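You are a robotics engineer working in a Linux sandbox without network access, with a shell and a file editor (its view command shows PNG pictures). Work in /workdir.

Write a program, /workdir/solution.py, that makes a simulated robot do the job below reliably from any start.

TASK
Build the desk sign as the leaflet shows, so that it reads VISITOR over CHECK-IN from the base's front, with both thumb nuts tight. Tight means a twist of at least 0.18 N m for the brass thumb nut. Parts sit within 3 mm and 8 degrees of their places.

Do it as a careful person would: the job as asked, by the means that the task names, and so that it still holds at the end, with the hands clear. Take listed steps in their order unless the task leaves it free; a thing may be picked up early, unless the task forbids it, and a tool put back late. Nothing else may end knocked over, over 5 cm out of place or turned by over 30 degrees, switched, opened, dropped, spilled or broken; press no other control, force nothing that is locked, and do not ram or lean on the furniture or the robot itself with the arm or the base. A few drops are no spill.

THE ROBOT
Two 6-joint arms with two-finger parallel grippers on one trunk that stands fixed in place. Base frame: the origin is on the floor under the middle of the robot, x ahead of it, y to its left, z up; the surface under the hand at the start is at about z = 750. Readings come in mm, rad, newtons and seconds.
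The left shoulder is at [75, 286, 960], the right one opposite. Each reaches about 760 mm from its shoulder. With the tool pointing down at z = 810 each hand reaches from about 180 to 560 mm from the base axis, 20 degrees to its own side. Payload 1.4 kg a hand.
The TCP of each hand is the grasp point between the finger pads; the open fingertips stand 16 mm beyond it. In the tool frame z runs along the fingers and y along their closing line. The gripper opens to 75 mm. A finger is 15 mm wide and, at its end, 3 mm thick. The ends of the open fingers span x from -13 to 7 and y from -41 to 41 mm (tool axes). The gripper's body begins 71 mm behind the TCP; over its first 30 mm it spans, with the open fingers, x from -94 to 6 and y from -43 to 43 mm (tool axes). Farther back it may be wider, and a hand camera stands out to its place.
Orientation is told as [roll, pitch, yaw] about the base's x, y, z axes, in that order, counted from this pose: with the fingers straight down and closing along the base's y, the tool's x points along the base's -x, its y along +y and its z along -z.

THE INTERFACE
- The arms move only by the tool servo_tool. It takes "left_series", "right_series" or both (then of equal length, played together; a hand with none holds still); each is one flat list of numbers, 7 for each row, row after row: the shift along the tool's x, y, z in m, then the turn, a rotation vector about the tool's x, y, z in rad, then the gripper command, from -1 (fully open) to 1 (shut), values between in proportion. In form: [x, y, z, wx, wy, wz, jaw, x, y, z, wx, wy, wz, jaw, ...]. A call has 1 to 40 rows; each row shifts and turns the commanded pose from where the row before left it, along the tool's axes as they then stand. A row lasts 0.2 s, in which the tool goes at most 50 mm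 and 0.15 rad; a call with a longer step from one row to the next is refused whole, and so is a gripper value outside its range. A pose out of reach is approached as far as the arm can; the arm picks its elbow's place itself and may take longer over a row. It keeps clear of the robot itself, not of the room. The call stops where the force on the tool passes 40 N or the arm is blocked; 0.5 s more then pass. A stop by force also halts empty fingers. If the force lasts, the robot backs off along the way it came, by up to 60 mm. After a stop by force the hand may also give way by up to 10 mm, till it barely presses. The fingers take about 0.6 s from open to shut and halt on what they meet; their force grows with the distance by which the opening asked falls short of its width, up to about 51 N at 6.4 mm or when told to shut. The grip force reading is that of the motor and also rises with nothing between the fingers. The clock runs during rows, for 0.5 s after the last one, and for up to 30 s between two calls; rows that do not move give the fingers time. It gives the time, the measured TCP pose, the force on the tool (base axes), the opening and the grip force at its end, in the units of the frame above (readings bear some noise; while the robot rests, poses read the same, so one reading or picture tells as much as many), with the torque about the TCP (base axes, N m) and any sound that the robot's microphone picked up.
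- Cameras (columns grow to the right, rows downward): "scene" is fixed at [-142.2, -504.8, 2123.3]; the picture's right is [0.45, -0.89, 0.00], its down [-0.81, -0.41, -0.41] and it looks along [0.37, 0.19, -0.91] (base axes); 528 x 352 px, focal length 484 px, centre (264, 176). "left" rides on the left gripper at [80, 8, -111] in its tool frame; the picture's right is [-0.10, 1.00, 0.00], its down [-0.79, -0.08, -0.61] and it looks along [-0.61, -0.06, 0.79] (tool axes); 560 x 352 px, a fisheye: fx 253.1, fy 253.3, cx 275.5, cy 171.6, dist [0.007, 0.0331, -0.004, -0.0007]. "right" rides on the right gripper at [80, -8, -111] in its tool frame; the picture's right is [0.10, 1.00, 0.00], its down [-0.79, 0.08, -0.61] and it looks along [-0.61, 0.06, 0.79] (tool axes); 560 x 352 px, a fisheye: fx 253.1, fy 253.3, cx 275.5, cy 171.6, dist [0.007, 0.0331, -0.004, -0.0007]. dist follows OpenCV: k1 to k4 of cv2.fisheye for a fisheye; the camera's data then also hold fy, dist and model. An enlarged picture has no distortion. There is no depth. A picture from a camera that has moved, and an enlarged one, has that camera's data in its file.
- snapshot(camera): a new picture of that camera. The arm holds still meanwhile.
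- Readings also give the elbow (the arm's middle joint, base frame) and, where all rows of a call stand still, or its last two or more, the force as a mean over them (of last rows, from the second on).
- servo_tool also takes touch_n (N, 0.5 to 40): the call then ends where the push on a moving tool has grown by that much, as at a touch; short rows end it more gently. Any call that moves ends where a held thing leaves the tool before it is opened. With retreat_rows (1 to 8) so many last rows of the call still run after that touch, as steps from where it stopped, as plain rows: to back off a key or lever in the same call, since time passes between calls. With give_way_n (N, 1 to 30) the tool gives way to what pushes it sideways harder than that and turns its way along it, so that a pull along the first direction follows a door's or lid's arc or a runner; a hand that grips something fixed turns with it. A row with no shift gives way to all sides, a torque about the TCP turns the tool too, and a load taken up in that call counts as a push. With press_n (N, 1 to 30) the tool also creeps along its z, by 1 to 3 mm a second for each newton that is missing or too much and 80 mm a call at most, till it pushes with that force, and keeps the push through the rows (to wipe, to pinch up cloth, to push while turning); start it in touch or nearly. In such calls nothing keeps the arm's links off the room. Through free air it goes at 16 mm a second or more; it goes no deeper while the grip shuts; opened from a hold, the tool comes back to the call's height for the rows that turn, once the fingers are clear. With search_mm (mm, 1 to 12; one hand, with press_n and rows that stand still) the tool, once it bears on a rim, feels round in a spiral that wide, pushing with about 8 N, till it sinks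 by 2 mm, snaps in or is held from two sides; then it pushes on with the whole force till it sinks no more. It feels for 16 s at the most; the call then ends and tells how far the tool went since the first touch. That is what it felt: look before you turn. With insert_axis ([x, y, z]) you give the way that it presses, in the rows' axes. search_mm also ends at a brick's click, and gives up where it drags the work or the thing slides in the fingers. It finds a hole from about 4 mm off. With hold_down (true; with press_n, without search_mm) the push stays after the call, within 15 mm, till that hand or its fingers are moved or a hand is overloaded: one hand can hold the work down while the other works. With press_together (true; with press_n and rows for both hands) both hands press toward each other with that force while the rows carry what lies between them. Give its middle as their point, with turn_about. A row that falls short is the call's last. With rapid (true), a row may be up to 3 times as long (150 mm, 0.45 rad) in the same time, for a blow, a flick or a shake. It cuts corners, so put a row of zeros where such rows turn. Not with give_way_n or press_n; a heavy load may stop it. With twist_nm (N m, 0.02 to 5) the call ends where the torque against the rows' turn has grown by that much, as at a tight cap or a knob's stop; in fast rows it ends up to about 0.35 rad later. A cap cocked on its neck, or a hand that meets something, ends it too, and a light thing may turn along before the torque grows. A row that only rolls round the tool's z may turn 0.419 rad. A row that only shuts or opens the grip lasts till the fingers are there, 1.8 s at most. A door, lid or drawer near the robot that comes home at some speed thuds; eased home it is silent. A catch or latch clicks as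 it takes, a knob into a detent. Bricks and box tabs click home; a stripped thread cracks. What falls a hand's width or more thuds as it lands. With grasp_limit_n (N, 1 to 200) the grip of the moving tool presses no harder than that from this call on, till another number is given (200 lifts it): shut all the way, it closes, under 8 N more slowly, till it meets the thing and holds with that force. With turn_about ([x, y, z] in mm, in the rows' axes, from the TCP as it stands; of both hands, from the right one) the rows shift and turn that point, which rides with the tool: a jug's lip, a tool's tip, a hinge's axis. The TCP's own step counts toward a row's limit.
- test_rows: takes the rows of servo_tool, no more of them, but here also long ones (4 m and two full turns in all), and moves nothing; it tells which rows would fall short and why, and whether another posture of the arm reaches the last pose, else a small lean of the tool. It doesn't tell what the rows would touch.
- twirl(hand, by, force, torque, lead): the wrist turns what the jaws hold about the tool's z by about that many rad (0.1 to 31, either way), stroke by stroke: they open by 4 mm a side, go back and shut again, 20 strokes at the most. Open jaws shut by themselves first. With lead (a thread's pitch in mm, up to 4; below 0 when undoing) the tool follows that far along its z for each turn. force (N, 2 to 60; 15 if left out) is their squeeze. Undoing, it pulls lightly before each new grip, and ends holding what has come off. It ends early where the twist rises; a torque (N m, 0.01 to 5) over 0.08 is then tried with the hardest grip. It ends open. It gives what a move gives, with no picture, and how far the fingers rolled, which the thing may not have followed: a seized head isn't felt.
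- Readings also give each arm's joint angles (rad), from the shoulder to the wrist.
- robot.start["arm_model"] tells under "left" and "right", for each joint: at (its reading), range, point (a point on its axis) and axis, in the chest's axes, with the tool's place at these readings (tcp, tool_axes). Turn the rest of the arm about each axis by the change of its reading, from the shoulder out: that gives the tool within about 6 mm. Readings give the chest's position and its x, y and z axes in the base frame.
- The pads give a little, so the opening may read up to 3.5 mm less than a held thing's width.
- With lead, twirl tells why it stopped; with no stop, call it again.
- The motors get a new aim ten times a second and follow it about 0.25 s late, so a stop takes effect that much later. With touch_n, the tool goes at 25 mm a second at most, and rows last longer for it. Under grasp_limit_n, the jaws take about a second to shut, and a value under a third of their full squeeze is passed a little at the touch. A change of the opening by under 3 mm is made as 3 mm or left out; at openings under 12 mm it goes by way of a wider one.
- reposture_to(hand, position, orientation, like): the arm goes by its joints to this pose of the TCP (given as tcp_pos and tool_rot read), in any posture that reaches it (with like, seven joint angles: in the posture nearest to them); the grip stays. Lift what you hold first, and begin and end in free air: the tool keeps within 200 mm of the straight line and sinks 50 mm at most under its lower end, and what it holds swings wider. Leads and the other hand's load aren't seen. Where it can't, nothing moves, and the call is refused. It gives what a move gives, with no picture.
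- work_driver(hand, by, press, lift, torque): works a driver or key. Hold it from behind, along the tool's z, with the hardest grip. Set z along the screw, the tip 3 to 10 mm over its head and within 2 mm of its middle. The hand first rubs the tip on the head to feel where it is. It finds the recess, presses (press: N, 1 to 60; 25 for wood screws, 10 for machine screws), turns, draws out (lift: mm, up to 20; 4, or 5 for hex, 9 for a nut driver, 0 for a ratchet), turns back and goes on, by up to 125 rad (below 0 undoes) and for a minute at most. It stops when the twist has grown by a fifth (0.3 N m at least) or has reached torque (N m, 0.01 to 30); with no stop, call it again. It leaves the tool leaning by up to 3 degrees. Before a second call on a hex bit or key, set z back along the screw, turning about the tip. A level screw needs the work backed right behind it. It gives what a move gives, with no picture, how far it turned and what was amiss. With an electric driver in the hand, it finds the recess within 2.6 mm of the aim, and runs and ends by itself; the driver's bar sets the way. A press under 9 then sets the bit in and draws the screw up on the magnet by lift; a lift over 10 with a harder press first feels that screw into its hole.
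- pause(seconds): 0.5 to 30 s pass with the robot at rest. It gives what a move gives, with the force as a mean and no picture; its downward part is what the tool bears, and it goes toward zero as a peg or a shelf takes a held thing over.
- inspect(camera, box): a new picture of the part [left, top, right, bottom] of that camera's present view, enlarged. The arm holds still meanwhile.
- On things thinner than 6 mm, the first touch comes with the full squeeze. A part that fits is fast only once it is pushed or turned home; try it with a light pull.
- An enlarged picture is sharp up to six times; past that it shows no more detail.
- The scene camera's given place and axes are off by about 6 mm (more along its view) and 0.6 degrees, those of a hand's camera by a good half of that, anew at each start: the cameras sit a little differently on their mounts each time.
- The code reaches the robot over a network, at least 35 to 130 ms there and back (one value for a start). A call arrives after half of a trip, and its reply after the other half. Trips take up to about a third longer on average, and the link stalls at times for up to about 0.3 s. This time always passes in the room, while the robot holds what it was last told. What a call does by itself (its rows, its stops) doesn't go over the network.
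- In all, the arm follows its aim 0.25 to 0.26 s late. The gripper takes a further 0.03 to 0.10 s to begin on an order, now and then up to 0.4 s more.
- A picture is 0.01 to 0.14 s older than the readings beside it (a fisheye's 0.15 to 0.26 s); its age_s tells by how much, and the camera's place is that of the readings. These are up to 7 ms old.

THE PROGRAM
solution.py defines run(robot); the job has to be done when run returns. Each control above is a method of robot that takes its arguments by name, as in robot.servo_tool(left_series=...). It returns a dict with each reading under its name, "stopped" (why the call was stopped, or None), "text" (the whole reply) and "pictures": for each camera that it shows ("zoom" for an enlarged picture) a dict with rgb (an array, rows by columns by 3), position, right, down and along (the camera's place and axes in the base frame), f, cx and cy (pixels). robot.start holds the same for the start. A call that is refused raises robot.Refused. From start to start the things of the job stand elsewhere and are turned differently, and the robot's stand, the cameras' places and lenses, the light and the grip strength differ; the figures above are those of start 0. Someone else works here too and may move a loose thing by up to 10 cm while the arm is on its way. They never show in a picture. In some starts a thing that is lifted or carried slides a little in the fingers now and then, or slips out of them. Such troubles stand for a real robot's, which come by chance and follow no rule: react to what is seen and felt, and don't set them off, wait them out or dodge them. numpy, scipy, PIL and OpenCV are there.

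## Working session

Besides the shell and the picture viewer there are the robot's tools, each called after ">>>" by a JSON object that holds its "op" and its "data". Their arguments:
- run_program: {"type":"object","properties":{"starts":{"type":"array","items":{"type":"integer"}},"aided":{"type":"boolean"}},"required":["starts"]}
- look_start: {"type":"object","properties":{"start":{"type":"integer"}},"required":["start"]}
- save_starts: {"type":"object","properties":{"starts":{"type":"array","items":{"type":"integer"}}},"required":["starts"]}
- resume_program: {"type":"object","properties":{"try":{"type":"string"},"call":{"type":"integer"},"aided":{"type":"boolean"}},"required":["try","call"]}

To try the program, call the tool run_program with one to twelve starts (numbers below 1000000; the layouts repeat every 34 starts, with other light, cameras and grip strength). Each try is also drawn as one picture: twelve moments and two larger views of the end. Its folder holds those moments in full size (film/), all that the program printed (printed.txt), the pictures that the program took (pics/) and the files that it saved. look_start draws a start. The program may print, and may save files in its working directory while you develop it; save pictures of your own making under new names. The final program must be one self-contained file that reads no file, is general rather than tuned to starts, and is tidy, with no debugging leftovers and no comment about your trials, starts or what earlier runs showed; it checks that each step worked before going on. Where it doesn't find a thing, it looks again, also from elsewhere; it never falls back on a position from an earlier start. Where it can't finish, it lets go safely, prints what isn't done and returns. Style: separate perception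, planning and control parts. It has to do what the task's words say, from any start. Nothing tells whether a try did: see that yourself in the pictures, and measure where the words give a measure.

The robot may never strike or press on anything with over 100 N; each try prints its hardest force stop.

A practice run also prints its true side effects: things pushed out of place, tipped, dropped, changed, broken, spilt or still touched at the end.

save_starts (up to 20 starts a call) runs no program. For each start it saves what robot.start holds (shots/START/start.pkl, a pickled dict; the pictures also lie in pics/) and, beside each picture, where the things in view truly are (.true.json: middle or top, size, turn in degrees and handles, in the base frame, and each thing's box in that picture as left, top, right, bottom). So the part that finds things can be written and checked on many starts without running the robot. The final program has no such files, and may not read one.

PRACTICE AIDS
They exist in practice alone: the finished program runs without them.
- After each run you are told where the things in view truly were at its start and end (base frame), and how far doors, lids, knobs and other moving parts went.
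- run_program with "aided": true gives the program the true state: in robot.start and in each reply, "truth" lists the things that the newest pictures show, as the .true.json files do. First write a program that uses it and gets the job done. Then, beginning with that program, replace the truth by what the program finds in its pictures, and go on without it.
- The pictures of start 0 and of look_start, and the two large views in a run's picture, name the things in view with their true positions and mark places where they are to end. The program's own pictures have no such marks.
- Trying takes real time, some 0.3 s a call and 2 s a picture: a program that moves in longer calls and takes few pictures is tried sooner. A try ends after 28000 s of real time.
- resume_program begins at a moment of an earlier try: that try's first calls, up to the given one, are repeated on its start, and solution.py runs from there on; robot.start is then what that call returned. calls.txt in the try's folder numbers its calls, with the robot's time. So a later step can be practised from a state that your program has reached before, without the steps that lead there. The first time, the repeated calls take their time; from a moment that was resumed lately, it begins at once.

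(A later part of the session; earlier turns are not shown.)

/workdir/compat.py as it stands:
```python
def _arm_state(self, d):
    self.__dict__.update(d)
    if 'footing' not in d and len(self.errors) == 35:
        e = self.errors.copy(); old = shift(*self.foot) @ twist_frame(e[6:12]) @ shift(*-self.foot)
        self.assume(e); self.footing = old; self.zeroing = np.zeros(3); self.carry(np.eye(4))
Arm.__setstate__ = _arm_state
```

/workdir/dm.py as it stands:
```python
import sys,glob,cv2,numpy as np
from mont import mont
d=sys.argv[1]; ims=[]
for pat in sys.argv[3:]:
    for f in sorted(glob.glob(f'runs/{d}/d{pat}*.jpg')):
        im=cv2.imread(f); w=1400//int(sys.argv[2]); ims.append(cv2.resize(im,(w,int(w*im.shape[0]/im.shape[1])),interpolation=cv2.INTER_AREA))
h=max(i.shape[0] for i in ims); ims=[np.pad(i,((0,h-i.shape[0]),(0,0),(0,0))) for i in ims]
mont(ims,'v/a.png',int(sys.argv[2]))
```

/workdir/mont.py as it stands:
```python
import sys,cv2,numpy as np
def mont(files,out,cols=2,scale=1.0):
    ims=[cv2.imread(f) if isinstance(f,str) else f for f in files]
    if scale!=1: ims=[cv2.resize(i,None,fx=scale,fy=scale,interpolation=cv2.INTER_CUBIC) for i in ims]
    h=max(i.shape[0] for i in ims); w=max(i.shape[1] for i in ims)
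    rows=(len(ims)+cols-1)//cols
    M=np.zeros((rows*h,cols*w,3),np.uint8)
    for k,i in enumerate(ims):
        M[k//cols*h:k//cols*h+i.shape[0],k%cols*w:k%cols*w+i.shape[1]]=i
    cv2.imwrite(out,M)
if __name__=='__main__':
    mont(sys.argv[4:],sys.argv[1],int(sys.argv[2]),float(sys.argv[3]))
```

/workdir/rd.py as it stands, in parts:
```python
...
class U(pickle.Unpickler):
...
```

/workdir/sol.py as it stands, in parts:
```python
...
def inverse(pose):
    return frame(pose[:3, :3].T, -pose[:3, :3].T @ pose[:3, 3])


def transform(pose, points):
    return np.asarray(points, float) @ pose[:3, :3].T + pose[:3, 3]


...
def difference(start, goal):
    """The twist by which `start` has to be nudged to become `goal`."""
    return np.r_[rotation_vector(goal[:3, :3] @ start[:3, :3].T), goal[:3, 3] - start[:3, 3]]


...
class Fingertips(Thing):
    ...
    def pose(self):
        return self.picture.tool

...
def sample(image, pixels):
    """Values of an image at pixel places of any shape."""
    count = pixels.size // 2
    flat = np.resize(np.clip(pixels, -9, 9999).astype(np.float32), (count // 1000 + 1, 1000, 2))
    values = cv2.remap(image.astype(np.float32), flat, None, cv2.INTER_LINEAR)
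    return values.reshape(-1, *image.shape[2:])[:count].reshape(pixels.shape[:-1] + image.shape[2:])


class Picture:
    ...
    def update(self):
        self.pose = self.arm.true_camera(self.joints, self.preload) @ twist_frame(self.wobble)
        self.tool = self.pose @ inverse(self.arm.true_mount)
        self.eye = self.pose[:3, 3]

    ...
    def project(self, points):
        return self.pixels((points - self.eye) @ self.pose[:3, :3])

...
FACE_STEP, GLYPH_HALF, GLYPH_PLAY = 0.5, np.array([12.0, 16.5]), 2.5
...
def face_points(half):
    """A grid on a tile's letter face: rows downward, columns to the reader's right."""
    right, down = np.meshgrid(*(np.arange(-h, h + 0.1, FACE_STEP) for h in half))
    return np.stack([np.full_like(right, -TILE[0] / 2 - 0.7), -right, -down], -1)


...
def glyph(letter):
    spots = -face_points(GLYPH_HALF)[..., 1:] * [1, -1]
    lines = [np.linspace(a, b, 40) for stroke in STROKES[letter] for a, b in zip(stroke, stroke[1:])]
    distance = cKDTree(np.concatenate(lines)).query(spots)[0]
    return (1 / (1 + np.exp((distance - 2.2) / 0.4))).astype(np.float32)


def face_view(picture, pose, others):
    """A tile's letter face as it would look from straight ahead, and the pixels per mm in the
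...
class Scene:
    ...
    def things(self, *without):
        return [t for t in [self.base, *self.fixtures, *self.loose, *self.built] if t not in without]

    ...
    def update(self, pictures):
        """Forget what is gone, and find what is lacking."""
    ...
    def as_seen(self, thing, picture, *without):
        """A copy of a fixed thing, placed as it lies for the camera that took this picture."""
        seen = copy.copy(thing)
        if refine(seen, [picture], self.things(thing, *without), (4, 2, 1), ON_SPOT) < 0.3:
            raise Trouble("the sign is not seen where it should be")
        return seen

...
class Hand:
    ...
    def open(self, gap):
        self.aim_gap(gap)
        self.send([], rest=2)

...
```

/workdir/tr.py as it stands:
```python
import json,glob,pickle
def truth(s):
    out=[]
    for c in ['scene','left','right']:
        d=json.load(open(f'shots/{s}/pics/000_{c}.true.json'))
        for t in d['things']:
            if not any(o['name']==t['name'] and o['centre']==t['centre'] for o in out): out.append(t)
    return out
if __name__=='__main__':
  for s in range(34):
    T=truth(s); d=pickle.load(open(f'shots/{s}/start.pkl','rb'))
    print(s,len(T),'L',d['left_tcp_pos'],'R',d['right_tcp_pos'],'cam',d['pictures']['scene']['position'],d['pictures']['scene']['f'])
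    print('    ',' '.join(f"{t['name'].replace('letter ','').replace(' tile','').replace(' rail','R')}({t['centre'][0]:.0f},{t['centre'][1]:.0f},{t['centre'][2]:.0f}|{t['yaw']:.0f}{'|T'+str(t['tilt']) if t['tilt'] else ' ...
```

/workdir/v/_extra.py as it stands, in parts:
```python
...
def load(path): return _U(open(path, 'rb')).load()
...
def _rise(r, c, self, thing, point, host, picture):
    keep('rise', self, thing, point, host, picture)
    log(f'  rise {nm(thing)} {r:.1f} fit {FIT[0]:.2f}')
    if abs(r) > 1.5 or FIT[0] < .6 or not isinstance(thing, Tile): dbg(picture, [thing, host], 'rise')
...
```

```bash
cd /workdir; cat src/50_find.py
```

```text
# ======================================================================================
# Perception: finding the things
# ======================================================================================

WORK_LOW, WORK_HIGH = np.array([100.0, -860.0]), np.array([800.0, 600.0])


def level_grid(height, step, low=WORK_LOW, high=WORK_HIGH):
    x, y = np.meshgrid(np.arange(low[0], high[0], step), np.arange(low[1], high[1], step),
                       indexing="ij")
    return np.stack([x, y, np.full_like(x, height)], -1)


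def poll(pictures, name, points, far=480.0, things=()):
    """In how many pictures each point is seen, and in what share of them it has that colour."""
    views, hits = np.zeros(points.shape[:-1]), np.zeros(points.shape[:-1])
    for picture in pictures:
        near = ((points - picture.eye)**2).sum(-1) < far**2
        if near.any():
            seen, hit = picture.shows(name, points[near])
            clear = ~picture.hidden(points[near], things)
            views[near] += seen & clear
            hits[near] += hit & clear
    return views, hits / np.maximum(views, 1)


def shades(pictures, points, far):
    """The log brightness of the points in each picture, masked where they aren't seen."""
    layers = []
    for picture in pictures:
        seen = picture.shows("open", points)[0] & (((points - picture.eye)**2).sum(-1) < far**2)
        grey = np.log(sample(picture.rgb.mean(2), picture.project(points)) + 6)
        layers.append(np.ma.array(grey, mask=~seen))
    return np.ma.stack(layers)


def match_pattern(evidence, grid, pattern, yaws, apart, count):
    """The best poses on the desk of a pattern in a map, with their scores."""
    step = grid[1, 0, 0] - grid[0, 0, 0]
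    offsets = level_grid(0, step, (-190, -190), (190.5, 190.5))
    best, turn = np.full(evidence.shape, -np.inf), np.zeros(evidence.shape)
    for yaw in yaws:
        kernel = sum(weight * region / region.sum() for weight, region
                     in pattern(*np.moveaxis(offsets @ rot_z(yaw), 2, 0)[:2]))
        score = cv2.filter2D(evidence.astype(np.float32), -1, kernel.astype(np.float32),
                             borderType=cv2.BORDER_CONSTANT)
        turn[score > best] = yaw
        best = np.maximum(best, score)
    matches = []
    for _ in range(count):
        cell = np.unravel_index(best.argmax(), best.shape)
        pose = frame(rot_z(turn[cell]), (*grid[cell][:2], DESK))
        matches.append((best[cell], pose))
        best[np.all(np.abs(transform(inverse(pose), grid)[..., :2]) < apart, axis=-1)] = -np.inf
    return matches


def wood_strips(pictures, half_width, height, yaws):
    """Poses on the desk of the long wooden strips, the most distinct first."""
    def pattern(x, y):
        across, along = np.abs(x) - half_width, np.abs(y) - HALF_LENGTH
        return ((1.0, (across < 0) & (along < 0)), (-0.8, (np.abs(across - 11) < 9) & (along < 0)),
                (-0.2, (across < 0) & (np.abs(along - 11) < 9)))

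    grid = level_grid(DESK + height, 2.0)
    near_views, near_share = poll(pictures, "wood", grid)
    views, share = poll(pictures, "wood", grid, 750.0)
    evidence = (2 * np.where(near_views > 0, near_share, share) - 1) * (views > 0)
    return [pose for score, pose in match_pattern(evidence, grid, pattern, yaws, (24, 300), 6)
            if score > 0.6]


def find_base(pictures):
    """The strip that bears the posts."""
    def post_score(pose):
        scores = []
        for post in Base.posts:
            around = level_grid(0, 3.0, (-9, -9), (10, 10)) + (*post, 0)
            points = transform(pose, around[:, :, None] + np.arange(30, 110, 10)[:, None] * UP)
            scores.append(poll(pictures, "brass", points)[1].mean(-1).max())
        return max(scores) + min(scores)

    strips = wood_strips(pictures, 20, BASE_TOP - 6, np.arange(-45, 46, 1.5) * DEG)
    scores = [post_score(pose) for pose in strips]
    return Base(strips[np.argmax(scores)]) if scores and max(scores) > 0.5 else None


def find_rails(pictures, base):
    """The rails that lie about: for each kind the one that fits best."""
    found = {}
    for pose in wood_strips(pictures, 14, 20, np.arange(-90, 90, 1.5) * DEG):
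        if np.abs(transform(inverse(base.pose), pose[:3, 3])[0]) < 25:
            continue
        rails = [Rail(raised(pose, 14), slotted) for slotted in (False, True)]
        fits = [refine(rail, pictures, [base], (8, 5, 3, 2), LEVEL, 650) for rail in rails]
        slotted = int(fits[1] > 0.6 and fits[1] > fits[0] - 0.15)
        if fits[slotted] > max(0.5, found.get(slotted, (0,))[0]):
            found[slotted] = fits[slotted], rails[slotted]
    return [rail for _, rail in found.values()]


def find_trays(pictures):
    def pattern(x, y):
        inside = np.maximum(np.abs(x) - 100, np.abs(y) - 85)
        slot = np.min([np.maximum(np.abs(x - a) - 6.5, np.abs(y - b) - 15.5) for a, b in Tray.slots], 0)
        return ((-1.0, slot < 0), (1.0, (slot > 1) & (slot < 8)),
                (1.0, np.abs(inside + 4) < 3), (-1.0, np.abs(inside - 4) < 3))

    grid = level_grid(DESK + TRAY_TOP, 2.0)
    layers = shades(pictures, grid, 430.0)
    detail = np.ma.stack([layer - cv2.blur(layer.data, (15, 15)) for layer in layers])
    evidence = np.clip(detail.mean(0).filled(0), -0.12, 0.12)
    matches = match_pattern(evidence, grid, pattern, np.arange(-30, 31, 1.5) * DEG, (170, 150), 2)
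    return [Tray(pose) for score, pose in matches if score > 0.1]


def find_leaflet(pictures, base):
    """The leaning plane behind the base that shows the leaflet's dark plan of the sign."""
    def board(x, y, yaw):
        return base.pose @ frame(rot_z(yaw), (x, y, 0))

    step, low = 4.0, np.array([130.0, -330.0, 0.0])
    volume = np.stack([level_grid(z, step, low[:2], (450, 260)) for z in np.arange(0, 84, step)], 2)
    layers = shades(pictures, transform(base.pose, volume), 620.0)
    shade = (layers - np.ma.median(layers.reshape(len(layers), -1), axis=1)[:, None, None, None])
    shade = shade.mean(0).filled(0)
    y, z = (a.ravel() for a in np.meshgrid(np.arange(-215, -4, 5.0), np.arange(18, 90, 3.0)))
    border = (np.abs(np.c_[y, z] - Leaflet.plan_middle[1:]) - Leaflet.plan_half[1:]).max(1)
    dark, light = np.abs(border + 4) < 3, np.abs(border - 5) < 4
    probes = transform(Leaflet.face, np.c_[0 * y, y, z][dark | light])
    weights = (light / light.sum() - dark / dark.sum())[dark | light]
    places = level_grid(0, 3.0, (150, -90), (350, 110)).reshape(-1, 3)
    results = []
    for yaw in np.arange(-20, 21, 2) * DEG:
        cells = (places[:, None] + probes @ rot_z(yaw).T - low) / step
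        scores = ndimage.map_coordinates(shade, np.moveaxis(cells, 2, 0), order=1) @ weights
        results.append((scores.max(), *places[scores.argmax(), :2], yaw))
    score, *where = max(results)
    if score < 0.25:
        return None
    leaflet = Leaflet(board(*where))
    refine(leaflet, pictures, [base], (8, 5, 3, 2), ON_LEVEL, 650)
    return leaflet


def settled(pose, within=5 * DEG):
    """The pose set level if it is nearly so, and whether it was."""
    axis = np.abs(pose[2, :3]).argmax()
    upright = pose[:3, axis] * np.sign(pose[2, axis])
    if upright[2] < np.cos(within):
        return pose, False
    turn = unit(np.cross(upright, UP)) * np.arccos(min(upright[2], 1))
    return nudged(pose, np.r_[turn, 0, 0, 0]), True


def coloured_spots(pictures, colour, known, heights):
    """Spots that have the colour in nearly all the pictures that show them."""
    spots = []
    for height in heights:
        grid = level_grid(DESK + height, 3.0)
        views, share = poll(pictures, colour, grid, 520.0)
        marked = (views >= 2) & (share > 0.65)
        for thing in known:
            marked[marked] = thing.distance(grid[marked]) > 5
        labels = ndimage.label(marked)[0]
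        weight = ndimage.uniform_filter(marked * 1.0, 5) * marked
        while weight.max() > 0.35:
            cell = np.unravel_index(weight.argmax(), weight.shape)
            around = (np.linalg.norm(grid - grid[cell], axis=-1) < 30) & (labels == labels[cell])
            spot = grid[around].mean(0)
            weight[around] = 0
            if all(np.linalg.norm((spot - other)[:2]) > 22 for other in spots):
                spots.append(spot)
    return spots


class Hull:
    """The volume around a spot that has a colour in all pictures."""

    STEP = 2.5

    def __init__(self, pictures, colour, spot):
        self.low = np.r_[spot[:2] - 50, DESK - 10]
        heights = np.arange(self.low[2], spot[2] + 55, self.STEP)
        volume = np.stack([level_grid(z, self.STEP, self.low, self.low + 101) for z in heights], 2)
        self.share = np.clip((poll(pictures, colour, volume, 520.0)[1] - 0.4) / 0.5, 0, 1)

    def fill(self, inside, shell, axes, origins):
        """For many poses, how well a shape's inner points are in and its outer points are out."""
        points = np.einsum("nij,pj->inp", axes, np.r_[inside, shell]) + origins.T[:, :, None]
        values = ndimage.map_coordinates(self.share, (points - self.low[:, None, None]) / self.STEP,
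                                         order=1)
        sunk = np.maximum(DESK + 1 - points[2, :, :len(inside)].min(1), 0)
        return values[:, :len(inside)].mean(1) - 0.7 * values[:, len(inside):].mean(1) - 0.05 * sunk

    def best_pose(self, inside, shell, axes, origins, spread):
        """Improve the best of these poses by random steps; gives its score and the pose."""
        random = np.random.default_rng(0)
        for scale in (1, 0.8, 0.6, 0.4, 0.25):
            parents = np.repeat(np.argsort(-self.fill(inside, shell, axes, origins))[:5], 30)
            steps = random.normal(0, scale, (len(parents), 6)) * spread
            steps[::30] = 0
            axes = Rotation.from_rotvec(steps[:, :3]).as_matrix() @ axes[parents]
            origins = origins[parents] + steps[:, 3:]
        scores = self.fill(inside, shell, axes, origins)
        return scores.max(), frame(axes[scores.argmax()], origins[scores.argmax()])


def tile_guesses(hull, spot, plain):
    """Likely poses of a tile: standing, on its side, flat, and leaning."""
    lattice = np.array(list(itertools.product((-1, 0, 1), (-1, -0.4, 0.4, 1), (-1, -0.5, 0, 0.5, 1))))
    inside = lattice * (TILE / 2 - 2)
    shell = np.concatenate([np.where(np.arange(3) == k, lattice * (TILE / 2 + 3.5), inside)[
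        np.abs(lattice[:, k]) == 1] for k in range(3)])
    random, count, level, leaning = np.random.default_rng(0), 500, [], []
    rests = [(np.eye(3), 26), (np.eye(3), 37), (np.eye(3), 46), (rot_x(np.pi / 2), 17), (rot_x(np.pi / 2), 27),
             (rot_y(np.pi / 2), 6), (rot_y(np.pi / 2), 17), (rot_y(np.pi / 2), 27)]
    for rest, height in rests[:1 if plain else None]:
        axes = Rotation.from_euler("z", random.uniform(0, np.pi, count)).as_matrix() @ rest
        origins = np.c_[spot[:2] + random.uniform(-13, 13, (count, 2)), np.full(count, DESK + height)]
        level.append((*hull.best_pose(inside, shell, axes, origins, np.r_[0, 0, 0.15, 2.5, 2.5, 0]), LEVEL))
        if not plain and height < 30:
            leaning.append((*hull.best_pose(inside, shell, axes, origins, np.r_[[0.2] * 3, [3.0] * 3]), FREE))
    return level[:1] + sorted(level[1:], key=lambda g: -g[0]) + sorted(leaning, key=lambda g: -g[0])


def nut_guesses(hull, spot, plain):
    """Likely poses of a nut: upright, and with its axis in other directions."""
    inside = np.r_[circle(10.5, 6, 10), circle(10.5, -1, 10), circle(5, 3, 5), circle(7, -6, 8)]
    shell = np.r_[circle(16, 6, 12), circle(16, -1, 12), circle(7, 11, 6), circle(13, -7, 8),
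                  circle(6, -11, 5)]
    random, count, guesses = np.random.default_rng(0), 200, []
    turns = [rot_z(yaw * DEG) @ rot_y(tilt * DEG)
             for tilt in (45, 90, 135) for yaw in range(0, 360, 45)] + [rot_y(np.pi)]
    for turn in [np.eye(3), *turns * (not plain)]:
        origins = np.c_[spot[:2] + random.uniform(-9, 9, (count, 2)), DESK + random.uniform(8, 32, count)]
        pose = hull.best_pose(inside, shell, np.tile(turn, (count, 1, 1)), origins, np.r_[0, 0, 0, 2, 2, 2])
        guesses.append((*pose, FREE if guesses else LEVEL))
    return guesses[:1] + sorted(guesses[1:], key=lambda g: -g[0])[:12]


def fit_at(kind, pictures, spot, others, plain=False, wobble=None):
    """The tile or nut at a spot, with how well it agrees; the plainest pose that fits wins."""
    guess = tile_guesses if kind is Tile else nut_guesses
    guesses = guess(Hull(pictures, kind.colour, spot), spot, plain)
    top, best = max(guess[0] for guess in guesses), (0.0, None)
    for number, (score, pose, spread) in enumerate(guesses):
        if score < max(0.25, top - 0.25 if number else 0):
            continue
        thing = kind(pose)
        fit = refine(thing, pictures, others, (4, 2.5, 2), spread, wobble=wobble)
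        if fit > best[0] + (0.06 if spread is FREE and best[1] and settled(best[1].pose)[1] else 0):
            best = fit, thing
        if best[0] > 0.78:
            break
    return best


def find_loose(kind, pictures, others, plain=False, least=0.3, wobble=None):
    """The tiles, or the nuts, that the pictures show besides those among the other things."""
    found = []
    known = [t for t in others if isinstance(t, (kind, Leaflet)) or (kind is Nut and isinstance(t, Base))]
    pictures = [picture.blind_to([t for t in others if isinstance(t, kind)]) for picture in pictures]
    for spot in coloured_spots(pictures, kind.colour, known, (19, 8, 32)):
        if any(thing.distance(spot) < 3 for thing in found):
            continue
        fit, thing = fit_at(kind, pictures, spot, [*others, *found], plain, wobble)
        if fit > least and all(t.distance(thing.place) > 3 for t in [*found, *known]):
            found.append(thing)
    return found


def resting(thing):
    """What is expected of a thing's pose: level if it nearly is so, on the desk if near it."""
    pose, level = settled(thing.pose, 4 * DEG)
    if not level:
        return thing.pose, FREE
    lift = pose[2, 3] - DESK - (np.abs(pose[2, :3]) @ TILE / 2 if isinstance(thing, Tile) else 0)
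    if isinstance(thing, Base) or (isinstance(thing, Tile) and abs(lift) < 2):
        return raised(pose, -lift), ON_LEVEL
    return pose, LEVEL


def sight_all(pictures, things, reach, others=()):
    return [p.sight(thing, reach, [*things, *others]) for p in pictures for thing in things
            if np.linalg.norm(p.eye - thing.place) < 480 + min(thing.radius, 170)]


def calibrate_arm(arm, pictures):
    """Fit one arm's errors to its own pictures; gives its fingers' sighting and its base."""
    def standing(tile):
        return raised(settled(tile.pose)[0], SPOT_HEIGHT - 2 - tile.place[2]), UPRIGHT

    fingers = sight_fingers(arm, pictures)
    align_roughly(arm, pictures)
    tiles = find_loose(Tile, pictures, [], plain=True, least=0.4)
    for reach in (5, 4, 3):
        sightings = sight_all(pictures, tiles, reach)
        adjust([fingers, *sightings], {t: standing(t) for t in tiles}, [arm], tolerance=reach)
        tiles = [t for t in tiles if agreement([s for s in sightings if s.thing is t]) > 0.4]
    base = find_base(pictures)
    if base is not None:
        refine(base, pictures, tiles, (10, 6, 4), np.r_[[2 * DEG] * 3, [10.0] * 3], 700)
        level = frame(rot_z(heading(base.pose[:3, 0])), (*base.place[:2], DESK))
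        for reach in (4, 3):
            loose = {base: (level, ON_LEVEL), **{t: standing(t) for t in tiles}}
            sightings = sight_all(pictures, [base, *tiles], reach)
            adjust([fingers, *sightings], loose, [arm], tolerance=reach)
        if agreement([s for s in sightings if s.thing is base]) < 0.3:
            base = None
    return fingers, base
```

```bash
cd /workdir; python dm.py 025_start31 4 0342 0415 0444 0445 0447 0459 0609 0610 0597 0605; cp v/a.png v/c.png; python dm.py 025_start3 4 0139 0341 0342 0343 0354 0356 0749 0757
```

```text
(no output)
```

View /workdir/v/c.png

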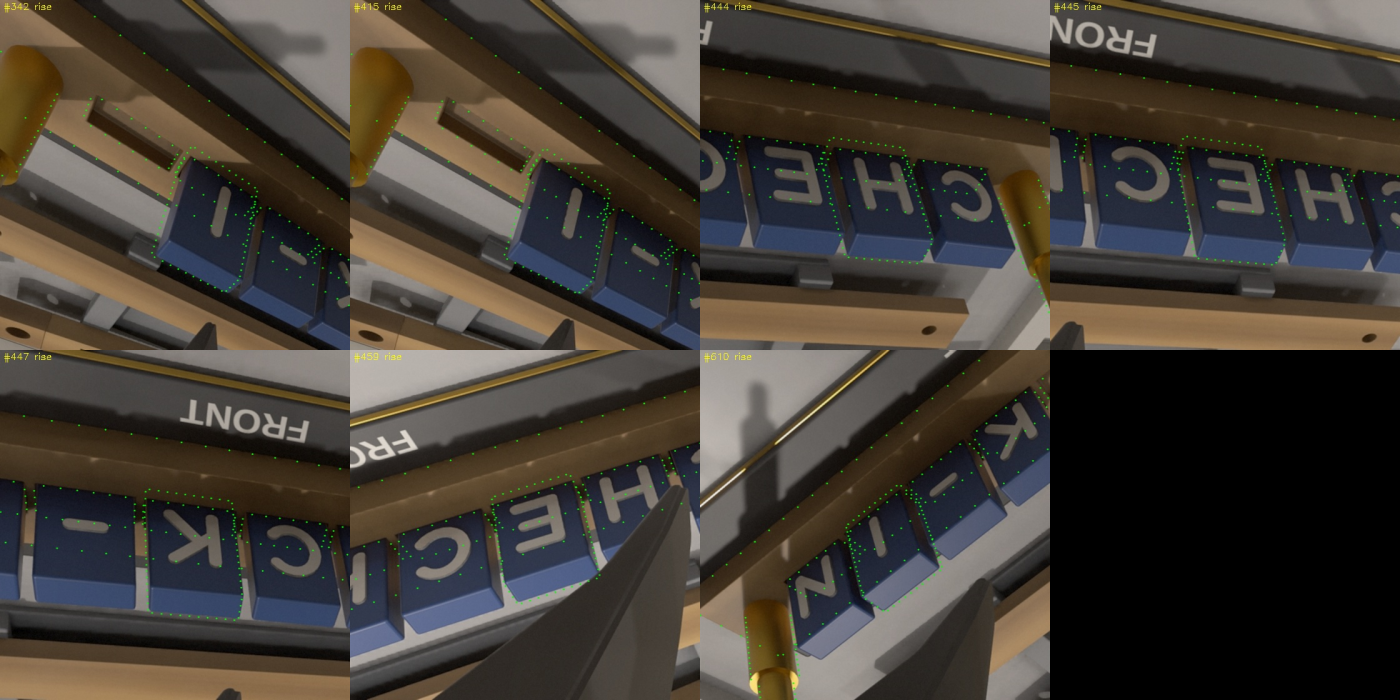

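```bash
cd /workdir; cat off.py | head -40; ls runs | tr '\n' ' '; ls runs/*/k*_rise.pkl | wc -l
cat > q20.py <<'E'
from rd import *
def letter_offset(pose, letter, picture, others, play=8.0):
    v,d=face_view(picture,pose,others)
    if v is None: return None
    pts=transform(pose,face_points(GLYPH_HALF+play)); red=sample(picture.rgb[...,0],picture.project(pts))
    m=cv2.matchTemplate(red,glyph(letter),cv2.TM_CCOEFF_NORMED); r,c=np.unravel_index(m.argmax(),m.shape)
    return m.max(), c*FACE_STEP-play, play-r*FACE_STEP, d
from collections import defaultdict
R=defaultdict(list)
for f in sorted(glob.glob('runs/02[2-5]*/k*_rise.pkl')):
    try: sc,th,pt,host,p=U(open(f,'rb')).load()
    except Exception as e: continue
    if not isinstance(th,Tile): continue
    p.update()
    h=sc.as_seen(host,p); pose=h.pose@inverse(host.pose)@th.pose
    o=letter_offset(pose,th.letter,p,sc.things(th))
    if o is None: print(f,'none'); continue
    R[th.letter].append(o)
    if o[0]<.75 or abs(o[1])>1.5 or abs(o[2])>1.5: print(f[5:],th.letter,np.round(o,2),np.round(difference(host.pose,h.pose)[3:],1))
for k,v in R.items(): v=np.array(v); print(k,len(v),v.mean(0).round(2),v.std(0).round(2),v[:,0].min().round(2))
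E
python q20.py
```

```text
"""offline helpers"""
import sys,os,time,pickle; sys.path.insert(0,'/workdir')
os.environ['OMP_NUM_THREADS']='1'; os.environ['OPENBLAS_NUM_THREADS']='1'
if not os.environ.get('NB'): os.system('python /workdir/build.py')
from sol import *
import sol, xl, sv
from mont import mont
from tr import truth
np.set_printoptions(precision=2,suppress=True,linewidth=200,legacy="1.25")
def survey(s):
    d=sv.load(s); arms={}; pics={'left':[],'right':[]}; zoom={}
    for p in d['pics']:
        side=p['side']
        if side not in arms: arms[side]=Arm(side,inverse(xl.read(p['reading'],side))@camera_pose(p))
        q=Picture(p,arms[side],arms[side].backward(p['cmd']),75.,np.zeros(3,'f4')); q.tag=p['tag']
        if p['tag']=='fingers': zoom[side]=q
        else: pics[side].append(q)
    for side in pics:
        w=balance_white(pics[side])
        for q in pics[side]+[zoom[side]]: q.white=w
    return arms,pics,zoom
def ortho(pics,z,x=(100,750),y=(-800,450),step=2.,far=450):
    X,Y=np.meshgrid(np.arange(x[1],x[0],-step),np.arange(y[1],y[0],-step),indexing='ij'); P=np.stack([X,Y,np.full_like(X,z)],-1)
    acc=np.zeros(X.shape+(3,)); W=np.zeros(X.shape)+1e-12
    for p in pics:
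        seen,_=p.shows('blue',P); dist=np.linalg.norm(P-p.eye,axis=-1); w=seen*(dist<far)*(300/dist)**4
        acc+=w[...,None]*sample(p.rgb,p.project(P)); W+=w
    return np.clip(acc/W[...,None]*1.3,0,255).astype('u1')[...,::-1].copy()
def draw(p,sightings,scale=2,gam=.75):
    im=cv2.resize((255*(p.rgb[...,::-1]/255.)**gam).astype('u1'),None,fx=scale,fy=scale,interpolation=cv2.INTER_CUBIC)
    for s in sightings:
        if s.picture is p and len(s.points):
            e=misfit(s)[0]
            for uv,k in zip(p.project(transform(s.thing.pose,s.points)),e):
                cv2.circle(im,tuple(int(round(v*16)) for v in (uv+.5)*scale-.5),14,(0,255,0) if abs(k)<2.5 else (0,0,255),-1,cv2.LINE_AA,4)
    return im
003_start0 004_start0 005_start3 005_start5 006_start12 006_start5 007_start0 007_start1 007_start10 007_start11 007_start2 007_start3 007_start4 007_start5 007_start6 007_start7 007_start8 007_start9 008_start12 008_start13 008_start14 008_start15 008_start16 008_start17 008_start18 008_start19 008_start20 008_start21 008_start22 009_start0 010_start0 010_start5 011_start0 011_start5 012_start5 013_start0 013_start5 014_start0 014_start5 015_start0 015_start5 016_start0 016_start5 017_start5 018_start5 019_start5 020_start0 020_start5 021_start0 022_start1 022_start17 023_start23 023_start24 023_start25 023_start26 023_start27 023_start28 024_start29 024_start30 024_start33 025_start29 025_start3 025_start31 025_start32 026_start32 027_start32 028_start29 029_start32 99
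025_start3/k0341_rise.pkl E [ 0.88 -2.    0.    2.64] [-0.2  0.  -0.3]
025_start3/k0342_rise.pkl C [ 0.87 -3.    0.    2.97] [-0.6 -0.2  0.2]
025_start3/k0749_rise.pkl C [ 0.89 -2.    0.5   2.88] [ 0.2  1.9 -2.2]
runs/025_start31/k0446_rise.pkl none
runs/025_start31/k0459_rise.pkl none
C 23 [ 0.87 -1.07  0.3   2.44] [0.01 0.56 0.24 0.47] 0.84
H 13 [ 0.94 -0.19  0.15  2.29] [0.01 0.37 0.36 0.47] 0.93
E 15 [ 0.88 -0.77  0.2   2.68] [0.01 0.51 0.24 0.33] 0.84
K 12 [ 0.93 -0.04  0.29  2.86] [0.01 0.38 0.25 0.64] 0.92
- 12 [0.95 0.   0.25 2.62] [0.01 0.41 0.32 0.5 ] 0.93
I 14 [ 0.94 -0.21  0.57  2.18] [0.01 0.45 0.26 0.46] 0.92
N 8 [0.94 0.06 0.44 2.23] [0.   0.3  0.17 0.39] 0.93
```

```bash
cd /workdir; sed -n '/STEP put_tile/,$p' runs/025_start32/log.txt | grep -v " read " | cut -c1-150 | sed -n 1,75p
```

```text
   74.6 #46 STEP put_tile CHECK-IN 0
  151.2 #68  pick right TileC@[ 260 -378  774] [ 259.9 -378.2  774. ] z[-0. -0.  1.] yaw-128 w12 z[ 0. -0. -1.] tip[0. 0. 0.] c0.0
  159.8 #70   confirm TileC@[ 260 -378  774] fit 0.94 [ 0.  -0.  -0.2 -0.3  0.4  0. ]
  166.9 #74   held gap 12.2
  170.4 #76   in hand fit 0.97 (tool axes) [ 0.3  1.2 -0.5 -0.7 -0.   2.1]
  174.3 #78    trim 5.3
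  181.1 #82  set down TileC@[ 268 -428  774] [ 268. -428.  774.] z[0. 0. 1.] yaw-60
  181.1 #82  pick right TileC@[ 268 -428  774] [ 268. -428.  774.] z[0. 0. 1.] yaw-60 w12 z[ 0.    0.64 -0.77] tip[ 0. -4.  5.] c0.5
  184.1 #84   confirm TileC@[ 264 -432  774] fit 0.97 [-0.  -0.  -0.9 -4.4 -3.9  0.3]
  195.2 #89   held gap 11.8
  199.3 #91   in hand fit 0.85 (tool axes) [-0.3  0.5 -0.3 -1.9 -0.5  1.8]
  199.3 #91   as_seen fit 0.96 [ 0.2 -1.3  0.5 -0.8]
  205.6 #94   seat 1.0 [ 1.8  3.7 -2.4]
  205.6 #95   in hand fit 0.87 (tool axes) [ 0.4 -0.1 -1.   0.5  0.3 -0.6]
  205.6 #95   as_seen fit 0.92 [ 0.1 -1.5  0.6 -2. ]
  205.6 #95   touched [ 2.3  4.5 -2.1] side -1
  208.4 #96   seat 1.0 [-1.7 -1.2 -2.4]
  212.0 #97   seat 0.3 [-2.  -0.5 -3.1]
  217.3 #101   in hand fit 0.92 (tool axes) [ 0.5 -0.1 -0.3 -1.1  0.5 -0.3]
  217.3 #101   as_seen fit 0.95 [ 0.1 -2.2  0.7 -1. ]
  223.7 #104   seat 1.0 [ 3.6  3.9 -2.1]
  223.7 #105   in hand fit 0.86 (tool axes) [ 0.1 -0.1 -0.3  0.2  0.  -0.1]
  223.7 #105   as_seen fit 0.90 [ 0.1 -1.2  1.1 -2. ]
  223.7 #105   touched [ 3.2  4.8 -2. ] side -1
  226.0 #106   seat 1.0 [-1.9 -1.2 -1.7]
  230.2 #107   seat 0.3 [-2.3 -0.4 -3.2]
  235.6 #111   in hand fit 0.93 (tool axes) [ 0.3  0.1  0.1 -0.8  0.5 -0.5]
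  235.6 #111   as_seen fit 0.94 [ 0.1 -1.9  0.7 -0.9]
  241.6 #114   seat 1.0 [ 1.3  3.5 -2.2]
  241.6 #115   in hand fit 0.86 (tool axes) [-0.3 -0.1 -0.1  1.3 -0.2 -1.6]
  241.6 #115   as_seen fit 0.93 [ 0.  -1.7  0.3 -1.9]
  241.6 #115   touched [ 1.5  4.4 -2.1] side -1
  243.9 #116   seat 1.0 [-2.4 -1.2 -1.1]
  247.7 #117   seat 0.3 [-1.8  0.2 -3.3]
  253.1 #121   in hand fit 0.94 (tool axes) [ 0.4 -0.  -0.1 -1.6  0.5 -0.3]
  253.1 #121   as_seen fit 0.93 [ 0.  -1.7  0.7 -0.4]
  259.2 #124   seat 1.0 [ 3.3  2.8 -2.5]
  259.2 #125   in hand fit 0.80 (tool axes) [ 0.1 -0.1 -0.1  0.   0.   0.1]
  259.2 #125   as_seen fit 0.91 [ 0.2 -1.5  1.6 -2.2]
  259.2 #125   touched [ 3.9  3.7 -1.8] side -1
  261.8 #126   seat 1.0 [-1.4 -1.3 -1.4]
  265.8 #127   seat 0.3 [-1.9 -0.3 -3.5]
  271.2 #130 TROUBLE the tile doesn't go into its slot None < run put_tile work run <module> _run_code _run_module_as_main
  271.2 #130 STEP recover
  278.1 #135   in hand fit 0.95 (tool axes) [ 0.2 -0.1 -0.1 -0.7  0.4 -0.8]
  282.4 #137    trim 4.2
  288.9 #141  set down TileC@[ 280 -188  774] [ 280. -188.  774.] z[0. 0. 1.] yaw0
  288.9 #141 STEP put_tile CHECK-IN 0
  288.9 #141  pick right TileC@[ 280 -188  774] [ 280. -188.  774.] z[0. 0. 1.] yaw0 w12 z[ 0.    0.64 -0.77] tip[ 0. -4.  5.] c0.5
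  291.1 #143   confirm TileC@[ 276 -187  774] fit 0.81 [ 0.   0.   1.1 -3.7  0.7 -0.2]
  302.1 #148   held gap 12.0
  305.0 #150   in hand fit 0.97 (tool axes) [ 0.6  0.7 -1.9  0.1  0.1 -0.5]
  305.0 #150   as_seen fit 0.96 [ 0.1 -1.8  0.6 -0.8]
  311.2 #153   seat 1.0 [ 3.4  2.9 -2.4]
  311.2 #154   in hand fit 0.78 (tool axes) [ 0.1 -0.4 -0.6  0.3  0.1 -0.5]
  311.2 #154   as_seen fit 0.93 [ 0.1 -1.3  1.2 -2.1]
  311.2 #154   touched [ 3.3  3.8 -2. ] side -1
  313.7 #155   seat 1.0 [-2.1 -1.3 -1.6]
  317.7 #156   seat 0.3 [-1.7 -0.3 -3.2]
  323.1 #160   in hand fit 0.93 (tool axes) [ 0.3  0.4 -0.  -0.9  0.4 -0.6]
  323.1 #160   as_seen fit 0.94 [ 0.1 -1.4  0.9 -0.1]
  329.4 #163   seat 1.0 [ 1.2  4.5 -2.9]
  329.4 #164   in hand fit 0.86 (tool axes) [-0.4  0.  -0.1  1.4 -0.2 -1.6]
  329.4 #164   as_seen fit 0.90 [-0.1 -1.5 -0.8 -1.9]
  329.4 #164   touched [ 1.5  5.2 -2. ] side -1
  331.9 #165   seat 1.0 [-2.3  0.4 -1.6]
  335.7 #166   seat 0.3 [-2.   0.1 -3.2]
  340.8 #170   in hand fit 0.89 (tool axes) [ 0.4 -0.   0.2 -2.4  0.8  0.3]
  340.8 #170   as_seen fit 0.94 [ 0.1 -1.8  0.9 -0.1]
  347.1 #173   seat 1.0 [ 3.2  2.7 -2.8]
  347.1 #174   in hand fit 0.81 (tool axes) [-0.1 -0.6 -0.   0.2 -0.  -0.5]
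  347.1 #174   as_seen fit 0.91 [ 0.3 -1.5  1.5 -1.7]
  347.1 #174   touched [ 3.5  2.7 -1.9] side -1
  349.4 #175   seat 1.0 [-1.6 -1.8 -1.9]
  353.4 #176   seat 0.3 [-1.6 -0.6 -3.5]
```

```bash
cd /workdir; for s in 29 31 3; do echo == $s; grep -E "pick|touched|seat " runs/025_start$s/log.txt | awk '/pick/{p=$0} /touched/{printf "\n%s | ", substr(p,index(p,"w1"),40); print $2,$4,$5,$6,$7,$8,$9 } /seat /{printf "   %s", substr($0,index($0,"seat")+5)}' | head -50; done
```

```text
== 29
   1.0 [ 3.2  5.6 -1.8]
w12 z[ 0.    0.64 -0.77] tip[ 0. -4.  5. | #95 [ 3.4 6.4 -2. ] side
   1.0 [ 1.  -0.2 -3.7]   0.3 [ 0.4  1.6 -7.7]   0.0 [ 0.4  1.5 -7.5]   1.0 [ 4.   4.1 -2.3]
w12 z[ 0.    0.5  -0.87] tip[ 0. -2.  3. | #131 [ 4.6 6.6 -1.7] side 1
   1.0 [ 0.4  0.6 -5.1]   0.3 [ 0.3  1.7 -7.6]   0.0 [ 0.4  1.8 -7. ]   1.0 [ 2.7  4.1 -2.5]
w12 z[ 0.    0.34 -0.94] tip[ 0. -7. -1. | #171 [ 2.3 7.1 -1.9] side 1
   1.0 [-0.6 -0.2 -3.2]   0.3 [-0.2  0.5 -7.3]   0.0 [ 0.2  0.6 -6.7]   1.0 [ 3.6  4.2 -2. ]
w12 z[ 0.    0.34 -0.94] tip[ 0. -7. -1. | #209 [ 4.5 5.3 -1.7] side 1
   1.0 [ 0.4 -0.7 -3.5]   0.3 [ 0.3 -0.  -7.2]   0.0 [ 1.   0.2 -7.2]   1.0 [ 1.9  4.4 -3.9]
w12 z[ 0. -0. -1.] tip[ 0. -7.  7.] c0.7 | #246 [ 1.6 6.6 -2. ] side
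   1.0 [-0.8  1.7 -2.9]   1.0 [-1.2 -0.4 -3.5]   0.3 [ 0.1  0.2 -7.7]   0.0 [ 0.8  0.7 -7. ]   1.0 [ 2.2  3.5 -3.4]
w12 z[ 0. -0. -1.] tip[ 0. -7.  7.] c0.7 | #286 [ 2.9 4.3 -2.1] side 1
   1.0 [-1.1 -1.8 -4.1]   0.3 [-0.7 -1.3 -8.1]   0.0 [-0.  -0.6 -7.3]== 31
   1.0 [ 3.2  2.9 -1.7]
w12 z[ 0.    0.64 -0.77] tip[ 0. -4.  5. | #98 [ 4.7 3.1 -1.7] side 1
   1.0 [ 0.9  0.7 -6.5]   0.3 [ 1.1  0.7 -7.6]   0.0 [ 1.5  0.8 -7.7]   1.0 [ 3.7  3.6 -1.3]
w180 w12 z[ 0.    0.5  -0.87] tip[ 0. -2 | #133 [ 5.1 5.2 -1.6] side 1
   1.0 [-0.1  1.1 -4. ]   0.3 [-0.1  2.2 -7.3]   0.0 [ 0.3  1.9 -6.5]   1.0 [ 3.3  2.9 -2.2]
w12 z[ 0.    0.5  -0.87] tip[ 0. -2.  3. | #179 [ 4.1 4.1 -1.8] side 1
   1.0 [ 1.   0.6 -6.5]   0.3 [ 0.2  1.4 -6.9]   0.0 [ 0.5  1.4 -6.4]   1.0 [ 4.4  5.5 -3.1]
w12 z[ 0.    0.17 -0.98] tip[ 0. -8.  7. | #218 [ 3.9 8.3 -1.8] side -1
   1.0 [-1.2  1.7 -2.8]   1.0 [-1.8 -0.8 -2.7]   0.3 [-0.3 -0.2 -7.9]   0.0 [ 0.9  1.7 -7.5]   1.0 [ 3.2  4.7 -3. ]
w12 z[ 0.    0.17 -0.98] tip[ 0. -1.  7. | #241 [ 1.7 7.2 -2. ] side
   1.0 [-0.7 -1.  -2.5]   0.3 [ 0.4  0.3 -7.3]   0.0 [ 1.2  1.2 -7. ]   1.0 [ 2.   4.8 -3.1]
w12 z[ 0.    0.17 -0.98] tip[ 0. -8.  7. | #300 [ 1.6 6.9 -1.9] side -1
   1.0 [-0.8 -1.  -3.5]   0.3 [ 0.4  0.4 -7.8]   0.0 [ 1.5  0.6 -7.3]   1.0 [ 3.6  3.9 -2.6]
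w12 z[ 0.    0.17 -0.98] tip[ 0. -8.  7. | #334 [ 4.7 5.9 -1.7] side 1
   1.0 [ 0.8 -1.1 -3.5]   0.3 [ 0.7 -0.6 -7.4]   0.0 [ 0.9  1.2 -7. ]   1.0 [ 3.7  4.7 -1. ]
w12 z[ 0.    0.34 -0.94] tip[ 0. -7. -1. | #407 [ 4.7 8.1 -1.7] side 1
   1.0 [ 0.2  1.3 -4.3]   0.3 [ 0.2  1.8 -7.1]   0.0 [ 0.6  2.6 -6.4]   1.0 [ 2.4  4.8 -1.8]
w12 z[ 0. -0. -1.] tip[ 0. -7.  7.] c0.7 | #433 [ 1.6 5.4 -2.1] side -1
   1.0 [-1.6  1.  -3.2]   0.3 [ 0.1  2.9 -8.1]   0.0 [ 1.   1.8 -7.3]   1.0 [ 3.4  3.9 -3.5]
w12 z[ 0.    0.17 -0.98] tip[ 0. -1.  7. | #555 [ 2.7 -4.2 -7.8] side -1
   1.0 [-1.2 -6.6 -8.2]   1.0 [-1.2  3.2 -3.3]
w12 z[ 0.    0.17 -0.98] tip[ 0. -1.  7. | #565 [-2.3 -2.1 -6.3] side -1 
   1.0 [-4.5 -3.2 -6.7]   1.0 [-8.4  4.8 -3.8]
w12 z[ 0.    0.17 -0.98] tip[ 0. -1.  7. | #575 [-9.9 8.7 -0. ] side -1
   1.0 [-11.9   5.5  -0.5]   1.0 [-12.3   3.3  -0.7]   1.0 [ 3.5  5.3 -3.5]
w12 z[ 0.    0.17 -0.98] tip[ 0. -1.  7. | #585 [ 2.8 7.3 -1.9] side -1
   1.0 [-2.2 -1.4 -2.3]   0.3 [-0.3 -0.6 -7.7]   0.0 [ 0.5 -0.  -6.9]== 3
   1.0 [ 2.9  1.7 -1.5]
w12 z[ 0.    0.64 -0.77] tip[ 0. -4.  5. | #94 [ 2.1 2.9 -2.2] side -1
   1.0 [-0.2  2.1 -3. ]   1.0 [-1.   1.6 -2.9]   0.3 [ 0.1  2.8 -8.3]   0.0 [ 1.2  3.  -7.7]   1.0 [ 2.8  3.9 -1.9]
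w180 w12 z[ 0.    0.5  -0.87] tip[ 0. -2 | #131 [ 2.5 5. -2.1] side -1
   1.0 [-0.4  0.4 -3.1]   0.3 [ 0.2  1.2 -8.2]   0.0 [ 1.2  1.2 -7.5]   1.0 [ 2.9  3.4 -2.5]
w12 z[ 0.    0.34 -0.94] tip[ 0. -7. -1. | #171 [ 2.1 3.3 -2.2] side -1
   1.0 [-1.1  1.5 -2.3]   1.0 [-2.1 -0.3 -2.7]   0.3 [-0.2  0.8 -7.8]   0.0 [ 0.8 -0.1 -6.8]   1.0 [ 2.8  3.3 -1.8]
w12 z[ 0.    0.34 -0.94] tip[ 0. -7. -1. | #212 [ 2.6 5.2 -2.1] side -1
   1.0 [-0.7  0.1 -3. ]   0.3 [-1.2  0.4 -8.3]   0.0 [ 1.3  1.7 -7.9]   1.0 [ 3.5  3.7 -3.8]
w150 w12 z[ 0. -0. -1.] tip[ 0. -7.  7.] | #247 [ 3.3 5.2 -2. ] side
   1.0 [-1.  -0.4 -4. ]   0.3 [-0.6  0.4 -8. ]   0.0 [ 1.   1.1 -7.4]   1.0 [ 2.2  3.7 -2.2]
w12 z[ 0.    0.34 -0.94] tip[  0. -12.   | #269 [ 1.9 4.4 -2.1] side -1
   1.0 [-2.  -0.3 -4.2]   0.3 [-1.3  1.1 -8.5]   0.0 [ 0.9  0.5 -7.4]   1.0 [ 3.7  2.3 -2.1]
w12 z[ 0.    0.34 -0.94] tip[ 0. -7. -1. | #292 [ 3.4 4.5 -1.9] side -1
   1.0 [-2.2  0.5 -3.7]   0.3 [-1.6  1.1 -7.7]   0.0 [ 0.1  1.7 -7.4]   1.0 [ 3.1  3.7 -2.3]
w12 z[ 0. -0. -1.] tip[ 0. -7.  7.] c0.7 | #326 [ 3.1 5.9 -2. ] side
   1.0 [-1.3  2.7 -2.4]   1.0 [-1.8  0.4 -4.1]   0.3 [-0.8  1.3 -7.8]   0.0 [ 1.2  2.2 -6.8]   1.0 [-9.5  2.9 -2.7]   1.0 [ 1.1  4.7 -2.5]
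w12 z[ 0.    0.17 -0.98] tip[ 0. -1.  7. | #407 [ 0.2 4. -2.1] side -1
   1.0 [-1.6  1.1 -2.3]   0.3 [-0.9  1.6 -1.9]   1.0 [ 3.5  3.4 -2.3]
w12 z[ 0.    0.17 -0.98] tip[ 0. -1.  7. | #417 [ 3. 2.5 -2. ] side
   1.0 [-0.9 -2.2 -2.3]   0.3 [-0.5 -1.5 -7.6]   0.0 [ 0.8 -1.  -7.2]   1.0 [ 3.   3.7 -2.7]
w12 z[ 0.    0.17 -0.98] tip[ 0. -1.  7. | #517 [ 2.8 -5.6 -6.8] side -1
   1.0 [-2.5 -6.5 -8.4]   1.0 [ 2.9  4.7 -2.6]
w12 z[ 0.    0.17 -0.98] tip[ 0. -1.  7. | #550 [2.6 5.3 3.7] side -1 
   1.0 [-0.1  1.2  1.9]   0.3 [ 0.4 -0.5 -2.4]   1.0 [ 3.6  3.4 -1.7]
w12 z[ 0.    0.17 -0.98] tip[ 0. -1.  7. | #560 [ 3.6 2.6 -1.9] side -1
   1.0 [-0.9 -2.  -2.2]   0.3 [-0.4 -1.4 -7.6]   0.0 [ 0.6 -0.8 -6.8]   1.0 [ 4.2  3.9 -2.9]
w12 z[ 0.    0.17 -0.98] tip[ 0. -1.  7. | #665 [ 4.1 -5.4 -7.6] side -1
   1.0 [-2.1 -6.9 -9.2]   1.0 [9.4 4.2 7.9]
w12 z[ 0.    0.17 -0.98] tip[ 0. -1.  7. | #700 [9. 4.6 8.7] side -1 
   1.0 [13.1 -3.6  8.8]   1.0 [11.7 -6.7  8.5]   1.0 [7.5 2.8 7.6]
w12 z[ 0.    0.17 -0.98] tip[ 0. -1.  7. | #711 [6.7 1.6 7.8] side -1 
   1.0 [ 5.7 -2.   6.9]   1.0 [ 4.4 -4.   6.9]   0.3 [-11.   -6.2  -1.9]   1.0 [-3.2  4.9 -2.4]
w12 z[ 0.    0.17 -0.98] tip[ 0. -1.  7. | #723 [-4. 5.5 -0.1] side -1 
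   1.0 [-5.4  3.9 -0.4]   1.0 [-7.7  2.  -0.5]   1.0 [ 2.1  3.3 -2.6]
w12 z[ 0.    0.17 -0.98] tip[ 0. -1.  7. | #733 [ 1.6 3.7 -2.2] side -1
   1.0 [-1.8 -0.9 -2.7]   0.3 [-0.6 -0.9 -8.2]   0.0 [ 0.4 -0.6 -7.6]
```

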